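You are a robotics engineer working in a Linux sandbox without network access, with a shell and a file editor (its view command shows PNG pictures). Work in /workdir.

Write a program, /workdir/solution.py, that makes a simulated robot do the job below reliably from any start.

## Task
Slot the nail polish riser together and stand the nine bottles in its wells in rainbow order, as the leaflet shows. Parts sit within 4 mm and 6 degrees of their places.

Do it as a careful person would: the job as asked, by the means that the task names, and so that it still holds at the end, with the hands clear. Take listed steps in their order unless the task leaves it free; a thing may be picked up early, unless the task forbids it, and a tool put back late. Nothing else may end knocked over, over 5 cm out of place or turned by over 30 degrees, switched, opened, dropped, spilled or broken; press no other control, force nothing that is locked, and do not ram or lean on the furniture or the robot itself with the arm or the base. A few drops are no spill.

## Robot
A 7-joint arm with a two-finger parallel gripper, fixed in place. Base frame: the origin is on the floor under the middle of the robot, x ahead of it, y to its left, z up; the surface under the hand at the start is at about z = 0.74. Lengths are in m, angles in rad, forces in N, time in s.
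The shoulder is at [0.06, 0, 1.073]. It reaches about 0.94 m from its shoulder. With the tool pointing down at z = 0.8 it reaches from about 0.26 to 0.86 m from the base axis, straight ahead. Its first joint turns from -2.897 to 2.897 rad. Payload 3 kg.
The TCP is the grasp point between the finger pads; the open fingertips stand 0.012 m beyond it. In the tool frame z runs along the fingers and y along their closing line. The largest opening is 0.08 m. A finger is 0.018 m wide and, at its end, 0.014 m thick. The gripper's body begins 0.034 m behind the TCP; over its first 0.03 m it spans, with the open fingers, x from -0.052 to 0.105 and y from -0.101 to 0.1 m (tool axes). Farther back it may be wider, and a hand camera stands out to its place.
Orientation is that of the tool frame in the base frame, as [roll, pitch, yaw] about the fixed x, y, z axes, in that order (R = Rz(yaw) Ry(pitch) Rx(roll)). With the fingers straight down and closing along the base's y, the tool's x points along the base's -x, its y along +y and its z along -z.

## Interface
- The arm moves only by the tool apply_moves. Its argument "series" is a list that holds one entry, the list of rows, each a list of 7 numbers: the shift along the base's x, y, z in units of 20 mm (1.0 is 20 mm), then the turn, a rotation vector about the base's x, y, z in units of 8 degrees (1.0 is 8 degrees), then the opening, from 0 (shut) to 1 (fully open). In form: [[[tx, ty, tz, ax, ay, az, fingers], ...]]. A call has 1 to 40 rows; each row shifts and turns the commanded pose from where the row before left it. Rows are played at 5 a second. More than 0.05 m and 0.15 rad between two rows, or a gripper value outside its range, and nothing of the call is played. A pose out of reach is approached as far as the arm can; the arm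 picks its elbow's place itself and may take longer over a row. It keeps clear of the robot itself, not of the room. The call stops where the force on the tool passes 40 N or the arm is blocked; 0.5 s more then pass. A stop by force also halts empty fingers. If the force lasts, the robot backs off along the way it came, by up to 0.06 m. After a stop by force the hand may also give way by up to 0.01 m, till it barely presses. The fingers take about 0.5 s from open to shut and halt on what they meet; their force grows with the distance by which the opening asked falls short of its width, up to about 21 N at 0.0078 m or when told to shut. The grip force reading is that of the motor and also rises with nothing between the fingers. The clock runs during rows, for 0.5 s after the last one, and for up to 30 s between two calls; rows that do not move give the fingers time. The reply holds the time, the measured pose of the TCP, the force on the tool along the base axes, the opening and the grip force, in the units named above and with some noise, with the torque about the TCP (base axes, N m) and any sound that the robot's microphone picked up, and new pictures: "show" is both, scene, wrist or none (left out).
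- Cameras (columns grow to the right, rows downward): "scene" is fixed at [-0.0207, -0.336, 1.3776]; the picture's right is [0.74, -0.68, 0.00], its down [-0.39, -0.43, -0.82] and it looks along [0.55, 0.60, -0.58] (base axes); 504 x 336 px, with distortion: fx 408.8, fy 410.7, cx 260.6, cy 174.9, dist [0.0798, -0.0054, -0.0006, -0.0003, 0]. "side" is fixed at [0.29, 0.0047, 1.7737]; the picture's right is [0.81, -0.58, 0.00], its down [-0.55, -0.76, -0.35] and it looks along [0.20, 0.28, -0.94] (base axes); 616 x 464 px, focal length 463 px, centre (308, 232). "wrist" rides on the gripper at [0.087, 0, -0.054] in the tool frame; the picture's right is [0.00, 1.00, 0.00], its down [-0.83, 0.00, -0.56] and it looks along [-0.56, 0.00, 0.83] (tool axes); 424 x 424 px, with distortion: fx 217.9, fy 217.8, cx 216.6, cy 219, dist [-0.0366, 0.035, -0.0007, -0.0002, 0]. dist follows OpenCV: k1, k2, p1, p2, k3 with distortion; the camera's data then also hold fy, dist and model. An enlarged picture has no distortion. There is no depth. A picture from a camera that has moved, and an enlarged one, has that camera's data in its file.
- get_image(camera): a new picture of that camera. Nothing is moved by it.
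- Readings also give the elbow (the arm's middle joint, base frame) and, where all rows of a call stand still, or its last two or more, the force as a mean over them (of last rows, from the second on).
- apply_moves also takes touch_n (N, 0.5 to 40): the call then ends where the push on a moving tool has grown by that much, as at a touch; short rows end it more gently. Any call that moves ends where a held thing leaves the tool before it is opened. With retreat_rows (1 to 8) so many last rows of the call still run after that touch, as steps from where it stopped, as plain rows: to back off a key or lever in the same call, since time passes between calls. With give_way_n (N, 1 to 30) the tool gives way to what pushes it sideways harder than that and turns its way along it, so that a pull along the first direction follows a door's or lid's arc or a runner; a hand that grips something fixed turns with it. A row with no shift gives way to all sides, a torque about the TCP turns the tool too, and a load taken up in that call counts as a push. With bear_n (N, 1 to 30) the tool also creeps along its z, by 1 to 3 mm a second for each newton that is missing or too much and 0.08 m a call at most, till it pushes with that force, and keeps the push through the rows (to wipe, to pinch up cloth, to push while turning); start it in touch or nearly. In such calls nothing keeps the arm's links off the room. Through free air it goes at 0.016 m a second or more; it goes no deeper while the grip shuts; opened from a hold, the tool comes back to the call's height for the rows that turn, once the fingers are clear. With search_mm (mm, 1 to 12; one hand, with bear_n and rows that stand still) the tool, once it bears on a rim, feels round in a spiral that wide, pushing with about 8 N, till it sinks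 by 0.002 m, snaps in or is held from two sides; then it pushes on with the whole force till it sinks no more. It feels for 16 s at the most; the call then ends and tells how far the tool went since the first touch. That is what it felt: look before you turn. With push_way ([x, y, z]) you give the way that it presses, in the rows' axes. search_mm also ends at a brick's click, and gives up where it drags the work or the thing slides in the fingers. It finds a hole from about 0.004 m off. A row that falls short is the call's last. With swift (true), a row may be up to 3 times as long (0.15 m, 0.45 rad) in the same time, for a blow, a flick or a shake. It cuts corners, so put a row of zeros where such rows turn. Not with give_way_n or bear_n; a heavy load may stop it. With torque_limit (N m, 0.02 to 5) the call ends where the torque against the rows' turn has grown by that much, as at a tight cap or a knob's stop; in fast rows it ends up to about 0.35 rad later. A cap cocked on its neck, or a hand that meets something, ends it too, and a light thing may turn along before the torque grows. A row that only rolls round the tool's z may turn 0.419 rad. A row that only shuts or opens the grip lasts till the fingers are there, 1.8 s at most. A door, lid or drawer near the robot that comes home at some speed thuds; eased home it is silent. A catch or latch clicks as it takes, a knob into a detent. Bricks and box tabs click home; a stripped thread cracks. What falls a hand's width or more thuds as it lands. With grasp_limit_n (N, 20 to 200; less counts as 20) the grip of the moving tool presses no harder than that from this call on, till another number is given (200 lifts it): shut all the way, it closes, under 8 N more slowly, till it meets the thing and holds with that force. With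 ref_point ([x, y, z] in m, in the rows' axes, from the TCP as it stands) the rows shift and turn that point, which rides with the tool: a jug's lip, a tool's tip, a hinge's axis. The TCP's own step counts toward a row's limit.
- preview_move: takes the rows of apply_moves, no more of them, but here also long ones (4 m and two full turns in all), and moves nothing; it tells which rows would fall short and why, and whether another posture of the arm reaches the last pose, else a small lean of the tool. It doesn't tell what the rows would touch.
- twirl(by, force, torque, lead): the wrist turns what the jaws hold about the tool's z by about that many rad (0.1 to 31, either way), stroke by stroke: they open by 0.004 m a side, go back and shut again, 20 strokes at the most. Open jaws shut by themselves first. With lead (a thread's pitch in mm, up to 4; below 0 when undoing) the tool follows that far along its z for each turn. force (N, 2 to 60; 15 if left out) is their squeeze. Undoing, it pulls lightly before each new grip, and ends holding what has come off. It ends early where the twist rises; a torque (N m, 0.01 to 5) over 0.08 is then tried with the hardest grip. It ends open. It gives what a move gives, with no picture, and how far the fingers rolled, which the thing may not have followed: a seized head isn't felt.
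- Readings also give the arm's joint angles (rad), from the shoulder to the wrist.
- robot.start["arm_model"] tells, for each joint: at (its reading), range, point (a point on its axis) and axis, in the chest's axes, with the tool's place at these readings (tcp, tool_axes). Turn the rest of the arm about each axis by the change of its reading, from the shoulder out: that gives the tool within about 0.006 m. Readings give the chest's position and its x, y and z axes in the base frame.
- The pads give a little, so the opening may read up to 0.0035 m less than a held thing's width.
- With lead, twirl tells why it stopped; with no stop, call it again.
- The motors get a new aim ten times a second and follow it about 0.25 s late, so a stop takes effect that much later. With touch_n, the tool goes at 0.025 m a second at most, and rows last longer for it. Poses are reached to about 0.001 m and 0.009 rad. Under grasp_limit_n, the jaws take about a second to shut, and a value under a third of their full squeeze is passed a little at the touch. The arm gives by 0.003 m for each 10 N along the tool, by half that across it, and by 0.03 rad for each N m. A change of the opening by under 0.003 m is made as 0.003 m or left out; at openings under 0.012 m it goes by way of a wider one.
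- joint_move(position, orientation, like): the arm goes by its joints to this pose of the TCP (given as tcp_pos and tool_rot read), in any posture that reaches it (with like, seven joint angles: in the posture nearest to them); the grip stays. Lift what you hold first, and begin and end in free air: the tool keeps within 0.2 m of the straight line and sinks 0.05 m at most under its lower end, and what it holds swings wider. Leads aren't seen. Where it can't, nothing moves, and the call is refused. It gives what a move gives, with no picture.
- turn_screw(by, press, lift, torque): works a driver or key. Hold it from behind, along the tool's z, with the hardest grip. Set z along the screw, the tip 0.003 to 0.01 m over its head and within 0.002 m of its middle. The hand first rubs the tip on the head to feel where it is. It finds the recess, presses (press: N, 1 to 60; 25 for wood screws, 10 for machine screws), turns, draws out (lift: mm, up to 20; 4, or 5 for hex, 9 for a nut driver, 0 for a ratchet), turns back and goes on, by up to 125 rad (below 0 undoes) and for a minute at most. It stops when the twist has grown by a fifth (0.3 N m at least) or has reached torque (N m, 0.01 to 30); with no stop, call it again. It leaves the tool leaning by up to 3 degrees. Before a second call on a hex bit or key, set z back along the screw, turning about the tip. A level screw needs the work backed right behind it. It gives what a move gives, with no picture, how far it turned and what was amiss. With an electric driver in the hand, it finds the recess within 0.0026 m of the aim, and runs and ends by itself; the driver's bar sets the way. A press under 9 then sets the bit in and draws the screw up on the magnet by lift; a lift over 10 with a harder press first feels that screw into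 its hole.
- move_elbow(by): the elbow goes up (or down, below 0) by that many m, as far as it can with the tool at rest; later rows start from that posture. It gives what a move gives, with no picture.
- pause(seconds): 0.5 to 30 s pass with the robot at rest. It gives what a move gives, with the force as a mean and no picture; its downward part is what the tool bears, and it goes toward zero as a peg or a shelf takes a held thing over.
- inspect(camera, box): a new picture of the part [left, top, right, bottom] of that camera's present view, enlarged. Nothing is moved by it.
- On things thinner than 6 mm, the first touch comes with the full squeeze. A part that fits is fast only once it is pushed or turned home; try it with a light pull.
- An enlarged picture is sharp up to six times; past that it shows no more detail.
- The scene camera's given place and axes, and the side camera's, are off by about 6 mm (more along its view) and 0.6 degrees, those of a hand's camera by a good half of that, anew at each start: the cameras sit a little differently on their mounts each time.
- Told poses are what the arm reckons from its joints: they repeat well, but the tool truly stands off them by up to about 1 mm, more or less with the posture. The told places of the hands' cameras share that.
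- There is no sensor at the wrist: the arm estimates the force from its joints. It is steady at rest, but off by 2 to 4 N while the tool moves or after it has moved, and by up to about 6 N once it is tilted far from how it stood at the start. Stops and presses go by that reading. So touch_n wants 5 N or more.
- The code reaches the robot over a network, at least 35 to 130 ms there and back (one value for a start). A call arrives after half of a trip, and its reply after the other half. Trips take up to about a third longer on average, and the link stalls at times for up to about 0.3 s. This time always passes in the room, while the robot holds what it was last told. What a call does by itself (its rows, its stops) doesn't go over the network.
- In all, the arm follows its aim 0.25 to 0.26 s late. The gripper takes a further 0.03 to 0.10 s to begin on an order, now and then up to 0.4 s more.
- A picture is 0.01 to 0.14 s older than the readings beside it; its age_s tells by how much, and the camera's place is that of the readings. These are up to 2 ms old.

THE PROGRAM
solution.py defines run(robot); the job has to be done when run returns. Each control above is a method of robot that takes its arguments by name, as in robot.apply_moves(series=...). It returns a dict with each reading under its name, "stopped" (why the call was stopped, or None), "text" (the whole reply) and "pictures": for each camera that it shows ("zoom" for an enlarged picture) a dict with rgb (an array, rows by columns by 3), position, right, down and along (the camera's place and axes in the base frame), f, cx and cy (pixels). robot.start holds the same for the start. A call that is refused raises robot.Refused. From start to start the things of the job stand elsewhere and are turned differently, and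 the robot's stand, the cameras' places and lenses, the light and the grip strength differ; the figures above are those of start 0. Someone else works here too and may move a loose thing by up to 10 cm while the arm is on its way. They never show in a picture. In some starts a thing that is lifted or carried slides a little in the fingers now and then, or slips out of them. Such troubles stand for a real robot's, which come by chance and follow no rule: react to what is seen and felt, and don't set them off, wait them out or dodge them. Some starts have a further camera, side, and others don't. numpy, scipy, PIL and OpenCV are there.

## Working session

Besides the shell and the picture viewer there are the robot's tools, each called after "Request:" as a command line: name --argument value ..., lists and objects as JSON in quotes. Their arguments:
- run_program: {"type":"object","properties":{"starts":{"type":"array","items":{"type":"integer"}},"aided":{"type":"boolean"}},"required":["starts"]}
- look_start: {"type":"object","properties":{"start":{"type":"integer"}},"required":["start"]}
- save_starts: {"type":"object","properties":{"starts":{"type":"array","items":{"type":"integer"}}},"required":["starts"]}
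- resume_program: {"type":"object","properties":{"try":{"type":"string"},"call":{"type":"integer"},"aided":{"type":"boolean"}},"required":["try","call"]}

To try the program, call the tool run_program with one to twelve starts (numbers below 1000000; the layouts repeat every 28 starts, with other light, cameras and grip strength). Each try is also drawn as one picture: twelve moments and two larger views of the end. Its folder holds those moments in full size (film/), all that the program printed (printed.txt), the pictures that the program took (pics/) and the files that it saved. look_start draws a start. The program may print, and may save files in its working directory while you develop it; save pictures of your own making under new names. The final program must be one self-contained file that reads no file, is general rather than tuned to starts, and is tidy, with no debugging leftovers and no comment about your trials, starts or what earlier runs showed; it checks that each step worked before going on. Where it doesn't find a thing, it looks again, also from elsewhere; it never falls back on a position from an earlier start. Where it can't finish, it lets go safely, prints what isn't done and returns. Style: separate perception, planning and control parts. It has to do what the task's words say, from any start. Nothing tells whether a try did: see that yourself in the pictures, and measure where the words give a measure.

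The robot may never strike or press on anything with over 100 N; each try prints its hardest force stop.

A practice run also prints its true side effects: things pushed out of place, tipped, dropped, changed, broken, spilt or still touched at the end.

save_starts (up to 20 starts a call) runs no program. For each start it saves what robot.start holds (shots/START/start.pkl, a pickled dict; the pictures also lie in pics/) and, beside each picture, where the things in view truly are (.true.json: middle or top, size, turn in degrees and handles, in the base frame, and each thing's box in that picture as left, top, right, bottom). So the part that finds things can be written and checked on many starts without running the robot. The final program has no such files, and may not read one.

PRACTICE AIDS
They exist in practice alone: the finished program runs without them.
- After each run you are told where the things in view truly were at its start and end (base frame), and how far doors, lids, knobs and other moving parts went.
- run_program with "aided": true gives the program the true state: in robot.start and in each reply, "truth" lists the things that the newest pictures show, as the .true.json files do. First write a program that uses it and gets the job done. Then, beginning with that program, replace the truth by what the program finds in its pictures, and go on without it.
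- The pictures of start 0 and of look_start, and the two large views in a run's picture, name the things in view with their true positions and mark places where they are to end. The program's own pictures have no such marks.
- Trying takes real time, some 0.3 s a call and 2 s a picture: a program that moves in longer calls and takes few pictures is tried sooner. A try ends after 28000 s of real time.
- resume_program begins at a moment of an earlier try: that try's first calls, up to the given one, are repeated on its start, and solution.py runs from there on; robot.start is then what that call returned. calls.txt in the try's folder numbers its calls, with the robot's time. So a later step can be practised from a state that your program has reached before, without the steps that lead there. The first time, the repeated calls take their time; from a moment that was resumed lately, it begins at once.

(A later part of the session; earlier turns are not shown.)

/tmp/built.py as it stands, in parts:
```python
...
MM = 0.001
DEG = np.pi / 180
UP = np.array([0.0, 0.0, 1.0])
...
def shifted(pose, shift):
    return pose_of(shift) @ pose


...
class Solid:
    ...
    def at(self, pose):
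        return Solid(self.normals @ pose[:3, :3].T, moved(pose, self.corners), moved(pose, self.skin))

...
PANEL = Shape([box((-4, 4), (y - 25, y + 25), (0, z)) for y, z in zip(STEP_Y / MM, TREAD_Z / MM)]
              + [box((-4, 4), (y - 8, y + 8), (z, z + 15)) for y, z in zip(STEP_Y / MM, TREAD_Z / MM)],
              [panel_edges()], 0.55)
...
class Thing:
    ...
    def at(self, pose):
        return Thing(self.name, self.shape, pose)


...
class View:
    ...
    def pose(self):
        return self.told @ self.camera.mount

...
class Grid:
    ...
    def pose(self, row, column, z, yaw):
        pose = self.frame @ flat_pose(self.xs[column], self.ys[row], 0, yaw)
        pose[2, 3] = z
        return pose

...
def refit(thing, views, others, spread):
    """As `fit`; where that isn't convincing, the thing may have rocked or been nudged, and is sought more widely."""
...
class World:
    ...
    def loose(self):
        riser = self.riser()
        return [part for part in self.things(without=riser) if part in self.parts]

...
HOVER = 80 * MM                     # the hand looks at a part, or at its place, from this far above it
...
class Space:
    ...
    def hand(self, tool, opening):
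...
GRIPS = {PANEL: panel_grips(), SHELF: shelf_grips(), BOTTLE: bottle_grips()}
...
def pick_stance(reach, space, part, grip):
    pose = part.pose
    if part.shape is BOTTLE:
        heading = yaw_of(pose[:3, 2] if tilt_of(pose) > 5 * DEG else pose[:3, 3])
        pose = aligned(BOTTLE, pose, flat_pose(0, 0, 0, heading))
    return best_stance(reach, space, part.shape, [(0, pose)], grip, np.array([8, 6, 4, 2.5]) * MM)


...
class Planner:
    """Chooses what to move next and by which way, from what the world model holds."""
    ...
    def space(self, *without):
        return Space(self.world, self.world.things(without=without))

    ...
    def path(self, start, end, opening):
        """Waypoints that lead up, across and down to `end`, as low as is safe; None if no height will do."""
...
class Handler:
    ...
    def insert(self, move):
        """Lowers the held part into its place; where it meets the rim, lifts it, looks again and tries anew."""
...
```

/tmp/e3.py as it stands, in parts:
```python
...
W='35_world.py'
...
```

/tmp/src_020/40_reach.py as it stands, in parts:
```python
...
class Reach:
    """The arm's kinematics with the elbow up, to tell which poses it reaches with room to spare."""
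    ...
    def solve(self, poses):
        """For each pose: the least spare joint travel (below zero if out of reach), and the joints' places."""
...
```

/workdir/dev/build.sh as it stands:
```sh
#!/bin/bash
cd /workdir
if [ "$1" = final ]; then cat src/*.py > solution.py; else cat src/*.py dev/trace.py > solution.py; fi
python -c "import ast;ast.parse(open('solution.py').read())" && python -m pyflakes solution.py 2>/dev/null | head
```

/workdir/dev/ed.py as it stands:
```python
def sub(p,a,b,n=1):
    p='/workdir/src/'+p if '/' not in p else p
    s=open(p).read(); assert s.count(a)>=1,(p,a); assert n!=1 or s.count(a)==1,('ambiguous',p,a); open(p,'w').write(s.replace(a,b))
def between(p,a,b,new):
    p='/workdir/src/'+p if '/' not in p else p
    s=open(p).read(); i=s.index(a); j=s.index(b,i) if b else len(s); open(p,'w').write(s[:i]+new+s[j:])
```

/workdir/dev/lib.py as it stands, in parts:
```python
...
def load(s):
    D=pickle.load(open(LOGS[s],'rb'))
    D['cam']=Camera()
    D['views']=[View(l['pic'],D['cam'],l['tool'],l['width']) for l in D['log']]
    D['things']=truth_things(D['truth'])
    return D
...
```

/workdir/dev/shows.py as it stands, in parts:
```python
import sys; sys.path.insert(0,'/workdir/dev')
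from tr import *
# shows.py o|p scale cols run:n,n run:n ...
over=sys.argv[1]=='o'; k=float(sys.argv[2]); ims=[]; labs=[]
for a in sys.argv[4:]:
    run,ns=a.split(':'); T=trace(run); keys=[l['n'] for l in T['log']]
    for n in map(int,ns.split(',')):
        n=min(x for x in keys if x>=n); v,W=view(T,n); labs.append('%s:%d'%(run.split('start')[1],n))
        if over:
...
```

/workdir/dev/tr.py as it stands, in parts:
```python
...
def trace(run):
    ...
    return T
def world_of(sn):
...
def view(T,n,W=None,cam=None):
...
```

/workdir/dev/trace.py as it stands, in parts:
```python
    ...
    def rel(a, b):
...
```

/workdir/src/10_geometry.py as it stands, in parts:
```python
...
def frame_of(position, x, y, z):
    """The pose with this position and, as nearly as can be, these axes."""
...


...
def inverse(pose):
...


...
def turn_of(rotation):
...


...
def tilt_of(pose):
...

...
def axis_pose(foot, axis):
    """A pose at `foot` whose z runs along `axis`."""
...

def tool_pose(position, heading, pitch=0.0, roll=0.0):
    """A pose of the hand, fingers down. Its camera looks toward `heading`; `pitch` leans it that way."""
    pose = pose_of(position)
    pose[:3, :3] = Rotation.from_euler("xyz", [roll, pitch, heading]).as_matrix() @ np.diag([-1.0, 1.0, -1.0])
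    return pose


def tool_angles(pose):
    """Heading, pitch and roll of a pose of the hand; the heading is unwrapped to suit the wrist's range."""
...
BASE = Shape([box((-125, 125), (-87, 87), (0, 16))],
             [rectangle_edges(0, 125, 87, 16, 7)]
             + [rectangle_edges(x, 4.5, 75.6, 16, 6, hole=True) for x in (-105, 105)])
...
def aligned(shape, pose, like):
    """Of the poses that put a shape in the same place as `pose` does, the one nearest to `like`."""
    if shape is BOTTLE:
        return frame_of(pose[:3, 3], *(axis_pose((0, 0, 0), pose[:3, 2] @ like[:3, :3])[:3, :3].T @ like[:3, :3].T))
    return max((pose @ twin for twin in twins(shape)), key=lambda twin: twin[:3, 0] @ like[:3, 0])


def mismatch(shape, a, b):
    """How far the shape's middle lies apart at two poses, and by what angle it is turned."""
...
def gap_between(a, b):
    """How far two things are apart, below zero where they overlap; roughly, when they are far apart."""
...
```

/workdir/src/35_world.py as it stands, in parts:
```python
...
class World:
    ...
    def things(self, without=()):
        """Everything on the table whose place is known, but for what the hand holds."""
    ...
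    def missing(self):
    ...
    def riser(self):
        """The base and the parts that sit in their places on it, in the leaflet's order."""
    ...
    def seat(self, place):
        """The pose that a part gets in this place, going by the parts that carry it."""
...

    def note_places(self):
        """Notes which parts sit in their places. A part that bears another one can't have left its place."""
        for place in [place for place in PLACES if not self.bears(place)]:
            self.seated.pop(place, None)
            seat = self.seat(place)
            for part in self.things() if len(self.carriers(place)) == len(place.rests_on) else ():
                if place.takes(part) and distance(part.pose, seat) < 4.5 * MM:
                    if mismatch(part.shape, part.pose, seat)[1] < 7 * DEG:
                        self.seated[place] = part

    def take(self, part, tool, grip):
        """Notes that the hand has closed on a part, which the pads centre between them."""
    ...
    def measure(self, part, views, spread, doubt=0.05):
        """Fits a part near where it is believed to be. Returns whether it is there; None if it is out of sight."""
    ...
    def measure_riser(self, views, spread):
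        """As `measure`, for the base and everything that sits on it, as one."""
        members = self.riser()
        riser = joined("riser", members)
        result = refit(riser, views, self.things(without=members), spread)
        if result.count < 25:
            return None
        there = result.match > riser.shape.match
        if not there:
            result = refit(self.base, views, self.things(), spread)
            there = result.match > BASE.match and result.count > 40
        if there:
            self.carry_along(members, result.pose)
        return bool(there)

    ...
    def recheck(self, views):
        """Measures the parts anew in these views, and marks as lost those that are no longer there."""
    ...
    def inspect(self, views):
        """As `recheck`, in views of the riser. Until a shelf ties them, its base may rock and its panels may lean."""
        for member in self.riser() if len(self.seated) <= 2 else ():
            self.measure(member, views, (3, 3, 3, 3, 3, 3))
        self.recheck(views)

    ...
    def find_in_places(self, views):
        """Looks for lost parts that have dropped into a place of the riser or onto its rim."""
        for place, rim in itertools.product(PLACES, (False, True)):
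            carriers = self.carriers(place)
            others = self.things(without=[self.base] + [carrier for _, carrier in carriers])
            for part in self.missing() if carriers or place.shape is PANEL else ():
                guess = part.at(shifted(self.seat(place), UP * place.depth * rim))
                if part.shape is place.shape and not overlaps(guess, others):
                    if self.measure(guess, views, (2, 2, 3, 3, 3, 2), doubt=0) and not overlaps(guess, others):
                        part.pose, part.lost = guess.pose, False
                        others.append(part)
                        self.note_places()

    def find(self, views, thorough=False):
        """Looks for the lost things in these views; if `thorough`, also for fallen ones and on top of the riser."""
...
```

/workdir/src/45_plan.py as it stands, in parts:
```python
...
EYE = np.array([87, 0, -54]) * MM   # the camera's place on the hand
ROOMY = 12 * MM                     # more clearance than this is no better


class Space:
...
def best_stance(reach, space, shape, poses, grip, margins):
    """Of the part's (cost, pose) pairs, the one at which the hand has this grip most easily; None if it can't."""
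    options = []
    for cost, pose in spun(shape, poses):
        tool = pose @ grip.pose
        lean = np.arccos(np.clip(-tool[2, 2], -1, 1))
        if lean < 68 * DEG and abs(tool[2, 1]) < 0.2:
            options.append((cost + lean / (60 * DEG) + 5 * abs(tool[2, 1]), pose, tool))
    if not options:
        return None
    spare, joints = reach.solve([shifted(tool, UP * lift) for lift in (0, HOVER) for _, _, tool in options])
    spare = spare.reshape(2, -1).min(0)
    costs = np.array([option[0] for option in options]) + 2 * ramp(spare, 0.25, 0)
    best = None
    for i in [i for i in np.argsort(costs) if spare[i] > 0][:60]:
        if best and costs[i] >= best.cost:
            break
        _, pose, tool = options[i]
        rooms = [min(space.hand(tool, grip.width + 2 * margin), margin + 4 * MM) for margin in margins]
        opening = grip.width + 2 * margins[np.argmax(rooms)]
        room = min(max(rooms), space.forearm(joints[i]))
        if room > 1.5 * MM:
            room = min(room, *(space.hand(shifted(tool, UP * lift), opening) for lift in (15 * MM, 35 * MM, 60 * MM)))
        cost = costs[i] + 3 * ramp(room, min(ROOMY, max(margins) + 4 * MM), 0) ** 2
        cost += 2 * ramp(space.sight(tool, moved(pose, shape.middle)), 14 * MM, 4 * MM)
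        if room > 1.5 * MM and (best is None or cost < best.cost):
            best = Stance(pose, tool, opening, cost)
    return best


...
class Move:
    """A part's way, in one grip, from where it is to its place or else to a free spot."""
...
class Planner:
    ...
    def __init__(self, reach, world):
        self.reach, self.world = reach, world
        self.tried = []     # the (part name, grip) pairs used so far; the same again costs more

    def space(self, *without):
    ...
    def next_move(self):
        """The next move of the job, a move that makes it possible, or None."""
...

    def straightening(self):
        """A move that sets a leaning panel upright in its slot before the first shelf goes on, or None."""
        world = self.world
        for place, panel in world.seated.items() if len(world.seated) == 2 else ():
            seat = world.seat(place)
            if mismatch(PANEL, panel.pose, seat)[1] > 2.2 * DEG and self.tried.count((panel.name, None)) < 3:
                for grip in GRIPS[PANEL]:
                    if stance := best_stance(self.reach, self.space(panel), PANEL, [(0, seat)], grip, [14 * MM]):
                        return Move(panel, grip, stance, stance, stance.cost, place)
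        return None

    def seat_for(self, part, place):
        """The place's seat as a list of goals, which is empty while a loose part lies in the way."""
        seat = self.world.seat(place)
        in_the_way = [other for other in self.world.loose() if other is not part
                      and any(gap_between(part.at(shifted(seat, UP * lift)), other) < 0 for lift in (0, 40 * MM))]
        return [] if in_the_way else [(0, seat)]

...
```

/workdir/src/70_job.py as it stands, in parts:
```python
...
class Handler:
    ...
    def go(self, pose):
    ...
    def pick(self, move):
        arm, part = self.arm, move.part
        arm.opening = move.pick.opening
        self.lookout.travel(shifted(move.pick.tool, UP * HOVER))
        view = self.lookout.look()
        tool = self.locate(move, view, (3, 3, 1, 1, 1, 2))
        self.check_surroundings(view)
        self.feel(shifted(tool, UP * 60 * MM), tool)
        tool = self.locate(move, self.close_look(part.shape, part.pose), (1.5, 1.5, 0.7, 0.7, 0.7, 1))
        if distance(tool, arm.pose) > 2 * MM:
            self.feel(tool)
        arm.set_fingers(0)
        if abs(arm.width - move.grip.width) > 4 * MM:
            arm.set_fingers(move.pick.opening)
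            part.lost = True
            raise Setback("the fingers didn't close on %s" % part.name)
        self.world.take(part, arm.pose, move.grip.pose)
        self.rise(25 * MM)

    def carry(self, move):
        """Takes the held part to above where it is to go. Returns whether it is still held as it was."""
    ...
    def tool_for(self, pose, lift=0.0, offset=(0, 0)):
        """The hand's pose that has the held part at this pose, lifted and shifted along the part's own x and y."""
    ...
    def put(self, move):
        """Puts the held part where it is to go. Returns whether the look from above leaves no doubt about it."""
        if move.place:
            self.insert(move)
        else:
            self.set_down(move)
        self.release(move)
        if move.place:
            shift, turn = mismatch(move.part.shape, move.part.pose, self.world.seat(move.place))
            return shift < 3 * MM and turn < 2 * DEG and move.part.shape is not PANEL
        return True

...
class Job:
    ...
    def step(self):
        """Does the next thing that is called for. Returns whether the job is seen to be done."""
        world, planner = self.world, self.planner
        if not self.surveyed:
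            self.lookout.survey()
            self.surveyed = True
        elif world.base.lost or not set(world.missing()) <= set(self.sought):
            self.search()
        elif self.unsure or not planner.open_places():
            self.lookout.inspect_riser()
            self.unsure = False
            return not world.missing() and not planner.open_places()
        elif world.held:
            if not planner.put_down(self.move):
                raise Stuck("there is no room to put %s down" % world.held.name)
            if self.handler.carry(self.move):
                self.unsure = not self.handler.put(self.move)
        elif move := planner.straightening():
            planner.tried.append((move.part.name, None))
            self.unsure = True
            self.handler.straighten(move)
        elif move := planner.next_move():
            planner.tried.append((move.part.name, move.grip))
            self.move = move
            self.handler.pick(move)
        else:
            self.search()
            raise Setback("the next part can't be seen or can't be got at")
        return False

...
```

```bash
cd /workdir; head -32 runs/021_start6/trace.txt | cut -c1-200; python dev/shows.py o 1.0 4 021_start6:50,53,57,61,63,65,104,166
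```

```text
  16    34   riser True m 0.95 n 1150 [ 0.2  1.1  2.2  0.3 -0.1  0.1] err [-0.6 -0.4 -0.4] tilt 0.1/0
  16    34 find -> missing ['blue']
  20    54   riser True m 0.93 n 954 [ 0.3  0.  -0.4  0.   0.1 -0. ] err [-0.6 -0.7 -0.8] tilt 0.0/0
  20    54 find -> missing []
  20    54 surveyed; mount [-2.7 -0.5  0.4 -0.3  0.3 -0.1] real 202s
  20    54 PICK panel 1 -> left panel cost 0.4 at [ 0.567 -0.072  0.802] tilt 0 pick [0. 0. 0.] put [-0. -0.  0.] open 16 real 275s
  22    84   measure panel 1 True m 0.86 n 187 [ 0.1 -0.1 -0.4  0.1  0.1 -0. ] err [-0.6 -0.8 -1.2] tilt 0.1/0
  24    89   measure panel 1 True m 0.90 n 141 [ 0.  -0.2  0.5 -0.1 -0.2 -0.1] err [-0.7 -0.6 -0.6] tilt 0.2/0
  26    92 PUT panel 1 -> left panel
  28    96   hold True m 0.90 n 114 [-0.1 -0.6  0.   0.1  0.  -0.2] err [-0.7 -0.3 -1.2] tilt 0.1/0
  28    96   riser True m 0.99 n 67 [ 0.1 -0.1  0.2 -0.   0.1  0.1] err [-0.7 -0.8 -0.6] tilt 0.1/0
  30   100   hold True m 0.91 n 115 [ 0.  -0.2 -0.  -0.   0.   0.1] err [-0.7 -1.  -0.8] tilt 0.1/0
  30   100   riser True m 1.00 n 48 [-0.  0.  0.  0. -0.  0.] err [-0.7 -0.8 -0.6] tilt 0.1/0
  33   104   hold True m 0.93 n 115 [-0.  -0.1 -0.   0.   0.1  0.1] err [-1.1 -0.3 -0.5] tilt 0.2/0
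  33   104   PRESS 7 height 0.6 [-0.4  0.7  0.4 -0.1 -0.2 -0.1]
  36   107   riser True m 0.99 n 71 [ 0.2  0.1  0.1 -0.  -0.  -0. ] err [-0.6 -0.9 -0.5] tilt 0.1/0
  36   107   measure panel 1 True m 0.82 n 189 [-0.3  0.8  0.1  0.1 -0.  -0. ] err [-1.1 -0.6 -0.8] tilt 0.1/0
  40   114   riser True m 0.84 n 708 [ 0. -0.  0. -0. -0. -0.] err [-0.6 -0.8 -0.5] tilt 0.1/0
  40   114 INSPECTED 2 views; base tilt 0.1 err [-0.6 -0.8 -0.5] tilt 0.1/0 | left panel [-0.3  0.3 -0.4  0.  -0.2  0. ] 1
  40   114 PICK panel 2 -> right panel cost 0.1 at [ 0.567 -0.12   0.802] tilt 1 pick [-0. -1. -1.] put [0. 0. 0.] open 24 real 466s
  42   122   measure panel 2 True m 0.82 n 182 [-0.4 -1.1 -0.1 -1.   0.6 -0.2] err [-0.6 -1.1 -1. ] tilt 0.2/0
  44   126   measure panel 2 True m 0.83 n 145 [-0.1 -0.3  0.2 -0.2 -0.1 -0. ] err [-0.7 -0.9 -0.8] tilt 0.3/0
  46   129 PUT panel 2 -> right panel
  46   129 INJECT drop after 8 rows
  48   129 SETBACK injected: the held thing left the tool
  53   144   riser True m 0.79 n 447 [-0.4 -0.1 -0.4 -0.   0.2  0.1] err [-0.7 -0.4 -0.9] tilt 0.3/0
  53   144   measure teal False m 0.24 n 218 [ 0. -0.  0. -0. -0. -0.] err [  2.3 -40.4  16.6] tilt 0.4/76
  53   144 find -> missing ['teal']
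  65   172   riser True m 0.78 n 892 [ 0.3 -0.1  0.3  0.1 -0.2  0. ] err [-0.9 -0.8 -0.5] tilt 0.1/0
  65   172 find -> missing ['teal']
  75   208   riser True m 0.78 n 697 [-0.1  0.6 -0.3  0.2 -0.1 -0. ] err [-0.3 -0.6 -0.8] tilt 0.3/0
  75   208 find -> missing ['teal']
ok
```

View /tmp/v/s.png

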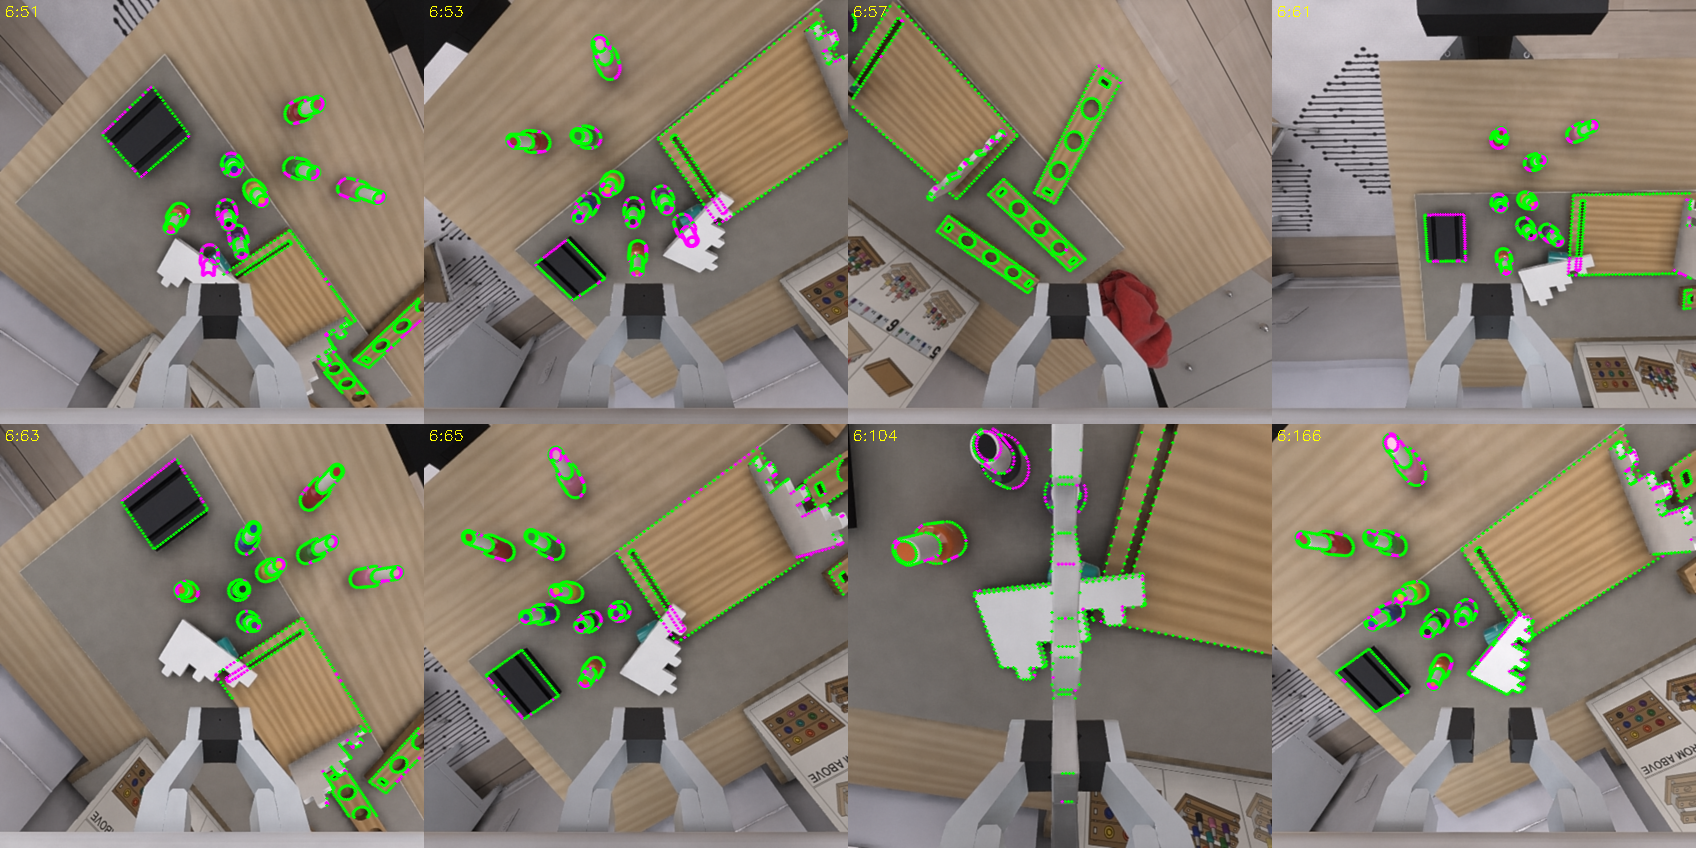

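```bash
cd /workdir; cat dev/lib.py | head -40; cat dev/ed.py; cat src/40_reach.py; cat > /tmp/t50.py <<'E'
import sys; sys.path.insert(0,'/workdir/dev')
from tr import *
import time
T=trace('021_start6'); W=world_of(T['end'])
P=Planner(Reach(T['start']),W)
p=W.by['panel 2']; print(p.pose.round(3), p.lost)
sp=P.space(p)
print([round(sp.load(p.at(shifted(p.pose, UP*l)))/MM,1) for l in (0,.01,.025,.05)])
for g in GRIPS[PANEL]:
    tool=p.pose@g.pose
    lean=np.arccos(np.clip(-tool[2,2],-1,1))/DEG
    if lean<68:
        s=pick_stance(P.reach,sp,p,g)
        print(g.width,g.cost,'lean %.0f roll %.2f'%(lean,tool[2,1]),tool[:3,3].round(3),'spare',P.reach.solve([tool,shifted(tool,UP*HOVER)])[0].round(2),'room %.1f'%(sp.hand(tool,g.width+5*MM)/MM), s and round(s.cost,1))
E
python /tmp/t50.py
```

```text
import sys,glob,pickle,time,types,os
import numpy as np, cv2
np.set_printoptions(precision=2,suppress=True,linewidth=170)
sys.path.insert(0,'/workdir/dev')
from sheet import sheet
_src=''.join(open(f).read() for f in sorted(glob.glob('/workdir/src/*.py')))
open('/tmp/built.py','w').write(_src)
sys.path.insert(0,'/tmp')
import built
from built import *
LOGS={int(p.split('start')[1].split('/')[0]):p for p in sorted(glob.glob('/workdir/runs/0[01][80]_start*/log.pkl'))}
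SH={'riser base':BASE,'stepped side panel':PANEL,'riser shelf':SHELF,'polish bottle':BOTTLE,'panel holder':HOLDER,'beige felt board':FELT}
def load(s):
    D=pickle.load(open(LOGS[s],'rb'))
    D['cam']=Camera()
    D['views']=[View(l['pic'],D['cam'],l['tool'],l['width']) for l in D['log']]
    D['things']=truth_things(D['truth'])
    return D
def truth_things(truth):
    out=[]
    for i,t in enumerate(truth):
        sh=SH.get(t['name'])
        if sh is None: continue
        P=flat_pose(*t['centre'],t['yaw']*DEG)@pose_of((0,0,-t['size'][2]/2))
        th=Thing(t['name'].split()[-1]+str(i),sh,P); th.t=t; out.append(th)
    return out
def draw(view,things,others=(),k=2,held=None,img=None):
    im=cv2.resize(view.rgb,None,fx=k,fy=k,interpolation=cv2.INTER_CUBIC) if img is None else img
    for t in things:
        for o in outlines_of(t,[view],others,held is not None and t.name==held):
            w=o.measure().misses(t.pose,1.0)[1]
            for p,ww in zip(o.pixels,w):
                cv2.circle(im,tuple(np.round(((p+.5)*k-.5)*4).astype(int)),4,(0,255,0) if ww>.5 else (255,0,255),-1,cv2.LINE_AA,2)
    return im
def rel(a,b):
    d=inverse(a)@b; return np.r_[d[:3,3]/MM,turn_of(d)/DEG]
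def world(s):
    D=load(s); w=pickle.load(open('/tmp/worlds.pkl','rb'))[s]; D['cam'].mount,D['cam'].grey=w['cam']; D['felt']=w['felt']
    D['known']=[Thing(n,BOTTLE if n in COLOURS else dict(base=BASE,shel=SHELF,pane=PANEL,hold=HOLDER)[n[:4]],p) for n,p in w['things']]
    return D
def sub(p,a,b,n=1):
    p='/workdir/src/'+p if '/' not in p else p
    s=open(p).read(); assert s.count(a)>=1,(p,a); assert n!=1 or s.count(a)==1,('ambiguous',p,a); open(p,'w').write(s.replace(a,b))
def between(p,a,b,new):
    p='/workdir/src/'+p if '/' not in p else p
    s=open(p).read(); i=s.index(a); j=s.index(b,i) if b else len(s); open(p,'w').write(s[:i]+new+s[j:])


# ======================================================================================
# Planning
# ======================================================================================

class Reach:
    """The arm's kinematics with the elbow up, to tell which poses it reaches with room to spare."""

    def __init__(self, start):
        model = start["arm_model"]
        chest = frame_of(start["chest position"], *start["chest axes"])
        self.at = np.array(model["at"])
        self.points = moved(chest, model["point"])
        self.axes = unit(model["axis"]) @ chest[:3, :3].T
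        self.tool = chest @ frame_of(model["tcp"], *model["tool_axes"])
        self.low, self.high = np.array(model["range"]).T
        self.low += (0.2, 0.15, 0.3, 0.55, 0.3, 0.15, 0.08)
        self.high -= (0.2, 0.15, 0.3, 0.08, 0.3, 0.2, 0.08)

    def forward(self, joints):
        """For each row of joint angles: the tool's pose, and every joint's place and axis."""
        chain = np.tile(np.eye(4), (len(joints), 1, 1))
        points, axes = [], []
        for point, axis, angles in zip(self.points, self.axes, (joints - self.at).T):
            points.append(chain[:, :3, :3] @ point + chain[:, :3, 3])
            axes.append(chain[:, :3, :3] @ axis)
            step = np.tile(np.eye(4), (len(joints), 1, 1))
            step[:, :3, :3] = Rotation.from_rotvec(np.outer(angles, axis)).as_matrix()
            step[:, :3, 3] = point - step[:, :3, :3] @ point
            chain = chain @ step
        return chain @ self.tool, np.stack(points, 1), np.stack(axes, 1)

    def solve(self, poses):
        """For each pose: the least spare joint travel (below zero if out of reach), and the joints' places."""
        poses = np.array(poses)
        bearings = np.arctan2(poses[:, 1, 3], poses[:, 0, 3])
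        joints = np.tile([0, 0.3, 0, 1.9, 0, 1.1, 0.0], (len(poses), 1))
        joints[:, 0] = bearings
        joints[:, 6] = bearings - np.array([tool_angles(pose)[0] for pose in poses])
        damping = np.diag([3e-4, 3e-4, 6e-3, 3e-4, 6e-4, 3e-4, 3e-4])
        for _ in range(30):
            tools, points, axes = self.forward(joints)
            turns = Rotation.from_matrix(poses[:, :3, :3] @ tools[:, :3, :3].transpose(0, 2, 1)).as_rotvec()
            errors = np.hstack([poses[:, :3, 3] - tools[:, :3, 3], 0.3 * turns])
            if np.abs(errors).max() < 1 * MM:
                break
            rates = np.concatenate([np.cross(axes, tools[:, None, :3, 3] - points), 0.3 * axes], -1)
            steps = np.linalg.solve(rates @ rates.transpose(0, 2, 1) + damping, rates @ errors[..., None])
            joints += np.clip(steps[..., 0], -0.35, 0.35)
        spare = np.minimum(joints - self.low, self.high - joints).min(1)
        spare = np.minimum(spare, 4 * (np.linalg.norm(points[:, 4, :2], axis=1) - 0.25))    # wrist from the body
        return np.where(np.abs(errors).max(1) < 3 * MM, spare, -1.0), points
[[ 0.18  0.36  0.92  0.63]
 [-0.25 -0.88  0.4   0.12]
 [ 0.95 -0.3  -0.07  0.78]
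 [ 0.    0.    0.    1.  ]] False
[np.float64(17.6), np.float64(27.1), np.float64(30.7), np.float64(30.7)]
0.016 2.2 lean 51 roll 0.30 [0.74 0.11 0.77] spare [-1. -1.] room -1000.0 None
0.016 2.2 lean 42 roll 0.30 [0.74 0.11 0.77] spare [-1. -1.] room -1000.0 None
0.016 2.2 lean 36 roll 0.30 [0.74 0.11 0.77] spare [-1. -1.] room -1000.0 None
0.016 2.2 lean 18 roll 0.30 [0.74 0.11 0.77] spare [0.64 0.79] room -1000.0 None
0.016 3.5 lean 51 roll 0.30 [0.74 0.11 0.77] spare [-1. -1.] room -1000.0 None
0.016 3.5 lean 42 roll 0.30 [0.74 0.11 0.77] spare [-1. -1.] room -68.6 None
0.016 3.5 lean 36 roll 0.30 [0.74 0.11 0.77] spare [-1. -1.] room -41.3 None
0.016 3.5 lean 18 roll 0.30 [0.74 0.11 0.77] spare [0.64 0.79] room -1000.0 None
0.016 4.8 lean 51 roll 0.30 [0.74 0.11 0.77] spare [-1. -1.] room -1000.0 None
0.016 4.8 lean 42 roll 0.30 [0.74 0.11 0.77] spare [-1. -1.] room -68.3 None
0.016 4.8 lean 36 roll 0.30 [0.74 0.11 0.77] spare [-1. -1.] room -41.0 None
0.016 4.8 lean 18 roll 0.30 [0.74 0.11 0.77] spare [0.65 0.79] room 23.4 None
```

```bash
cd /workdir; cp -r src /tmp/src_021; cat > /tmp/e1.py <<'E'
import sys; sys.path.insert(0,'/workdir/dev')
from ed import *
sub('35_world.py','''        if not there:
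            result = refit(self.base, views, self.things(), spread)
            there = result.match > BASE.match and result.count > 40
''','''        if not there or mismatch(BASE, result.pose, riser.pose)[1] > 1.5 * DEG:     # the base's own edges decide
            bare = [refit(self.base.at(pose), views, self.things(), spread) for pose in (riser.pose, result.pose)]
            if bare := [result for result in bare if result.match > BASE.match and result.count > 40]:
                result, there = max(bare, key=lambda result: result.match), True
''')
sub('35_world.py','''        """As `recheck`, in views of the riser. Until a shelf ties them, its base may rock and its panels may lean."""
        for member in self.riser() if len(self.seated) <= 2 else ():
''','''        """As `recheck`, in views of the riser. While it is being built, its base may rock and its panels may lean."""
        for member in self.riser() if len(self.seated) <= 5 else ():
''')
sub('35_world.py','''            for part in self.missing() if carriers or place.shape is PANEL else ():
''','''            for part in self.missing() if place not in self.seated and len(carriers) == len(place.rests_on) else ():
''')
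sub('35_world.py','''    def note_places(self):
''','''    def leans(self):
        """By what angle the panel in each slot leans toward the base's right."""
        return {place: turn_of(inverse(self.seat(place)) @ part.pose)[1]
                for place, part in self.seated.items() if place.shape is PANEL}

    def note_places(self):
''')
sub('45_plan.py','abs(tool[2, 1]) < 0.2:','abs(tool[2, 1]) < 0.5:')
between('45_plan.py','    def straightening(self):','    def seat_for(','''    def straightening(self):
        """A move that sets a leaning panel upright in its slot, or None. The first shelf rights two that lean alike."""
        world, leans = self.world, self.world.leans()
        if len(world.seated) not in (2, 3, 4) or len(world.seated) == 2 and np.ptp(list(leans.values())) < LEANING:
            return None
        for place, lean in leans.items():
            panel = world.seated[place]
            if abs(lean) > LEANING and self.tried.count((panel.name, len(world.seated))) < 2:
                for grip in GRIPS[PANEL]:
                    stance = best_stance(self.reach, self.space(panel), PANEL, [(0, world.seat(place))], grip, [14 * MM])
                    if stance:
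                        return Move(panel, grip, stance, stance, stance.cost, place)
        return None

''')
sub('45_plan.py','''ROOMY = 12 * MM                     # more clearance than this is no better
''','''ROOMY = 12 * MM                     # more clearance than this is no better
LEANING = 2.2 * DEG                 # a panel that leans by more than this in its slot needs attention
''')
sub('45_plan.py','''        self.tried = []     # the (part name, grip) pairs used so far; the same again costs more
''','''        self.tried = []     # what has been tried on which part, by its name; the same again costs more
''')
sub('70_job.py','planner.tried.append((move.part.name, None))','planner.tried.append((move.part.name, len(world.seated)))')
sub('70_job.py','''            return shift < 3 * MM and turn < 2 * DEG and move.part.shape is not PANEL
''','''            upright = all(abs(lean) < LEANING for lean in self.world.leans().values())
            return shift < 3 * MM and turn < 2 * DEG and upright and move.part.shape is not PANEL
''')
sub('70_job.py','''        self.world.take(part, arm.pose, move.grip.pose)
''','''        self.world.take(part, arm.pose, move.grip.pose)
        if part.shape is PANEL and gap_between(part, self.world.base) < -2 * MM:    # leaning, it would jam in its slot
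            self.go(self.tool_for(stood_along(part.pose, self.world.base.pose[:3, 2])))
''')
sub('10_geometry.py','''def tool_pose(position''','''def stood_along(pose, axis):
    """The pose, turned about its origin by the least angle that lays its z along `axis`."""
    return pose @ axis_pose((0, 0, 0), axis @ pose[:3, :3])


def tool_pose(position''')
sub('10_geometry.py','''        return frame_of(pose[:3, 3], *(axis_pose((0, 0, 0), pose[:3, 2] @ like[:3, :3])[:3, :3].T @ like[:3, :3].T))
''','''        return frame_of(pose[:3, 3], *stood_along(like, pose[:3, 2])[:3, :3].T)
''')
E
python /tmp/e1.py && cat > /tmp/t51.py <<'E'
import sys; sys.path.insert(0,'/workdir/dev')
from tr import *
import time
T=trace('021_start24')
v,W=view(T,92); b=W.base.pose
print(W.measure_riser([v],(1,1,.5,.2,.2,.4)), rel(b,W.base.pose), tilt_of(W.base.pose)/DEG)
p=W.by['panel 2']; print(W.measure(p,[v],(.7,.7,.5,.5,.7,.5))); W.note_places(); print({k.name:round(x/DEG,1) for k,x in W.leans().items()})
vs=[view(T,n,W)[0] for n in (94,96)]; W.inspect(vs); print({k.name:round(x/DEG,1) for k,x in W.leans().items()}, tilt_of(W.base.pose)/DEG)
P=Planner(Reach(T['start']),W); print(P.straightening()); t=time.time(); m=P.next_move(); print(m.part.name,m.place.name,m.cost,time.time()-t)
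T=trace('021_start6'); W=world_of(T['end'])
P=Planner(Reach(T['start']),W); t=time.time(); m=P.next_move(); print(m and (m.part.name,m.place,m.cost, tool_angles(m.pick.tool)/DEG, tool_angles(m.put.tool)/DEG),time.time()-t)
v,W=view(T,53); vs=[view(T,n,W)[0] for n in (51,53)]; W.recheck(vs); W.find(vs,thorough=True); print([t.name for t in W.missing()], W.by['panel 2'].middle, {p.name:t.name for p,t in W.seated.items()})
E
python /tmp/t51.py
```

```text
True [-0.35  0.17 -0.34 -0.05 -0.02 -0.06] 2.8224674797168356
True
{'left panel': np.float64(-5.8), 'right panel': np.float64(-5.8)}
{'left panel': np.float64(-5.6), 'right panel': np.float64(-5.6)} 2.971588311931263
None
shelf 1 bottom shelf 0.2541441983618604 0.3021390438079834
None 43.31415319442749
['teal'] [0.67 0.14 0.77] {'left panel': 'panel 1'}
```

```bash
cd /workdir; cat > /tmp/e2.py <<'E'
import sys; sys.path.insert(0,'/workdir/dev')
from ed import *
sub('45_plan.py','''in self.world.loose() if other is not part
                      and any''','''in self.world.loose() if other.name != part.name
                      and any''')
E
python /tmp/e2.py; python /tmp/t51.py | tail -2; sed -n '/def put_away/,/def viewpoint/p' src/45_plan.py; cat dev/faults.py /tmp/f21.py; cat /tmp/t13.py | head -60
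```

```text
('panel 2', None, np.float64(8.778766402955515), array([23.45,  3.91, 17.54]), array([-44.95,   0.  ,  -0.  ])) 13.986472368240356
['teal'] [0.67 0.14 0.77] {'left panel': 'panel 1'}
    def put_away(self, move, away_from=None):
        """Sends the held part to a free spot instead. Returns whether there is one."""
        part, grip = move.part, Grip(inverse(self.world.hold), move.grip.width, 0)
        spots = [(cost + extra, pose) for rests, extra in ((UPRIGHT, 0), (SIDEWAYS, 3))
                 for cost, pose in free_spots(self.world, part, rests, away_from)]
        put = put_stance(self.reach, self.space(), part.shape, spots, grip)
        move.place, move.put = None, put or move.put
        return put is not None

    def are_free(self, poses, opening, margin):
        """For each pose, whether the arm reaches it and stays this far from everything, also a little lower."""
        space = self.space()
        spare, joints = self.reach.solve(poses)
        for pose, travel, links in zip(poses, spare, joints):
            lower = shifted(pose, -UP * 15 * MM)
            load = self.world.load(lower)
            yield (travel > -0.05 and min(space.hand(lower, opening), space.forearm(links)) > margin
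                   and (load is None or min(space.load(load), lowest_of(load) - FELT_Z) > margin))

    def path(self, start, end, opening):
        """Waypoints that lead up, across and down to `end`, as low as is safe; None if no height will do."""
        load = self.world.load(start)
        hanging = start[2, 3] - lowest_of(load) if load else 20 * MM
        lowest = CRUISE_Z + hanging if distance(start, end) > 30 * MM else 0
        middle = (start[:3, 3] + end[:3, 3]) / 2
        detour = tool_pose((*unit(middle[:2]) * 0.52, 0), (tool_angles(start)[0] + tool_angles(end)[0]) / 2)
        for corners in ([start, end], [start, detour, end]):
            for height in np.arange(max(start[2, 3], end[2, 3], lowest), 1.25, 15 * MM):
                level = [shifted(pose, UP * (height - pose[2, 3])) for pose in corners]
                poses = [pose for a, b in zip(level, level[1:]) for pose in poses_between(a, b, 30 * MM, 0.2)]
                if all(self.are_free(poses, opening, 8 * MM)):
                    return level + [end]
        return None

    def viewpoint(self, eye, target, away, heading, pitch):
import sys,pickle,numpy as np
spec=eval(open(sys.argv[1]).read())
d={tuple(float(x) for x in np.round(pickle.load(open('/workdir/shots/%d/start.pkl'%s,'rb'))['pictures']['scene']['position'],4)):f for s,f in spec.items()}
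assert len(d)==len(spec)
s=open('/workdir/solution.py').read(); assert '_FAULTS = {}' in s
open('/workdir/solution.py','w').write(s.replace('_FAULTS = {}','_FAULTS = %r'%d))
{24: [], 27: [('end',6)], 10: [('end',6)], 19: [('end',6)],
 0: [('drop','panel',1,0),('end',2)], 1: [('drop','panel',1,3),('end',2)], 2: [('drop','panel',1,7),('end',2)],
 5: [('drop','panel',2,3),('end',2)], 6: [('drop','panel',2,8),('end',2)],
 7: [('drop','shelf',1,3),('drop','shelf',3,6),('end',5)], 9: [('drop','shelf',1,9),('drop','shelf',3,5),('end',5)],
 12: [('shift','panel',1,(.05,.03)),('shift','shelf',1,(-.03,.06)),('shift','bottle',2,(.02,-.07)),('end',8)]}
import sys; sys.path.insert(0,'/workdir/dev')
from lib import *
import json
def layout(s):
    seen=[]
    for d in glob.glob('shots/*'):
        if int(d.split('/')[1])%28!=s: continue
        for f in glob.glob(d+'/pics/*.true.json'):
            for t in json.load(open(f))['things']:
                if not any(t['name']==u['name'] and np.linalg.norm(np.subtract(t['centre'],u['centre']))<.01 for u in seen): seen.append(t)
    return seen
def make(s):
    T=truth_things(layout(s)); st=pickle.load(open(f'shots/{s}/start.pkl','rb'))
    P=[t for t in T if t.shape is PANEL]
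    if s in LOGS or len(P)<2: 
        if s in LOGS: return full_world(s)[1:]
        return None,None
    ps=[t.pose for t in P]; H=holder_under(ps); felt=H@pose_of((-.385,.083,-.008))
    W=World(felt); W.clutter['holder']=Thing('holder',HOLDER,H); W.clutter['cloth']=Thing('cloth',Shape([box((-700,-455),(-150,70),(0,70),12)]),felt)
    b=[t for t in T if t.shape is BASE][0]; W.base.pose=aligned(BASE,b.pose,flat_pose(0,0,0,yaw_of(b.pose[:3,3])-np.pi/2)); W.base.lost=False
    rng=np.random.default_rng(s)
    for sh in (PANEL,SHELF,BOTTLE):
        c=[t for t in T if t.shape is sh]; rng.shuffle(c)
        for p,t in zip([p for p in W.parts if p.shape is sh],c):
            p.pose,p.lost=t.pose,False
            if sh is BOTTLE and t.t['tilt']>80: p.pose=pose_of(t.t['centre'])@flat_pose(0,0,0,t.t['yaw']*DEG)@pose_of(turn=(np.pi/2,0,0))@pose_of((0,0,-.039))
    return W,Reach(st)
if __name__=='__main__':
  for s in map(int,sys.argv[1:]):
    W,reach=make(s)
    if W is None: print(s,'no data'); continue
    pl=Planner(reach,W); out=[]; t0=time.time()
    for k in range(24):
        if not pl.open_places(): break
        m=pl.next_move()
        if m is None: out.append('STUCK '+str([p.name for p in pl.open_places()])); break
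        m.part.pose=m.put.part; W.note_places(); q=Rotation.from_matrix(m.grip.pose[:3,:3]); a=np.arctan2(m.grip.pose[0,2]+m.grip.pose[1,2],-m.grip.pose[2,2])/DEG
        if m.cost>2 or not m.place: out.append('%s%s %.1f(p%.0f x%.0f o%.0f %.1f/%.1f)'%('' if m.place else 'PARK ',m.part.name,m.cost,a,m.grip.pose[0,3]/MM,(m.pick.opening-m.grip.width)/MM,m.pick.cost,m.put.cost))
    print(s,'%.0fs'%(time.time()-t0),[p.name for p in W.missing()] or '',' '.join(out),flush=True)
```

```bash
cd /workdir; cat > /tmp/f22.py <<'E'
{24: [], 52: [('end',7)], 80: [('end',7)],
 6: [('drop','panel',2,8),('end',11)],
 3: [('drop','bottle',2,6),('drop','bottle',5,10),('drop','bottle',9,8)],
 11: [('drop','shelf',2,8),('drop','bottle',1,9),('end',8)],
 13: [('drop','shelf',2,6),('drop','shelf',4,10),('end',6)],
 15: [('drop','bottle',1,12),('drop','bottle',4,7),('end',11)],
 16: [('drop','panel',1,10),('drop','shelf',2,10),('end',5)],
 20: [('drop','panel',2,6),('drop','shelf',1,7),('end',5)],
 25: [('drop','bottle',3,9),('drop','bottle',6,9)],
 26: [('drop','shelf',3,9),('drop','bottle',2,5),('end',8)]}
E
time python /tmp/t13.py 4 8 11 14 24; dev/build.sh && python dev/faults.py /tmp/f22.py
```

```text
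4 99s  shelf 2 3.1(p24 x-40 o16 0.5/1.0) PARK teal 0.9(p0 x0 o16 0.0/0.9) PARK yellow 4.0(p90 x0 o16 0.1/1.0) yellow 2.8(p42 x-3 o16 0.8/1.0)
8 58s  PARK pink 2.1(p-10 x0 o16 0.9/0.8) blue 4.9(p66 x-3 o5 1.9/1.9)
11 25s  shelf 1 6.7(p-32 x30 o16 1.2/0.5)
14 34s  shelf 1 2.3(p0 x-60 o16 0.5/0.0) shelf 2 3.3(p0 x-60 o16 1.5/0.0) blue 2.9(p50 x-3 o16 0.8/1.1)
24 38s  panel 1 2.6(p0 x0 o8 0.6/2.0) green 2.0(p0 x0 o16 0.0/2.0) purple 2.7(p-35 x3 o16 0.6/1.1)
real	4m14.348s
user	4m12.777s
sys	0m0.232s
```

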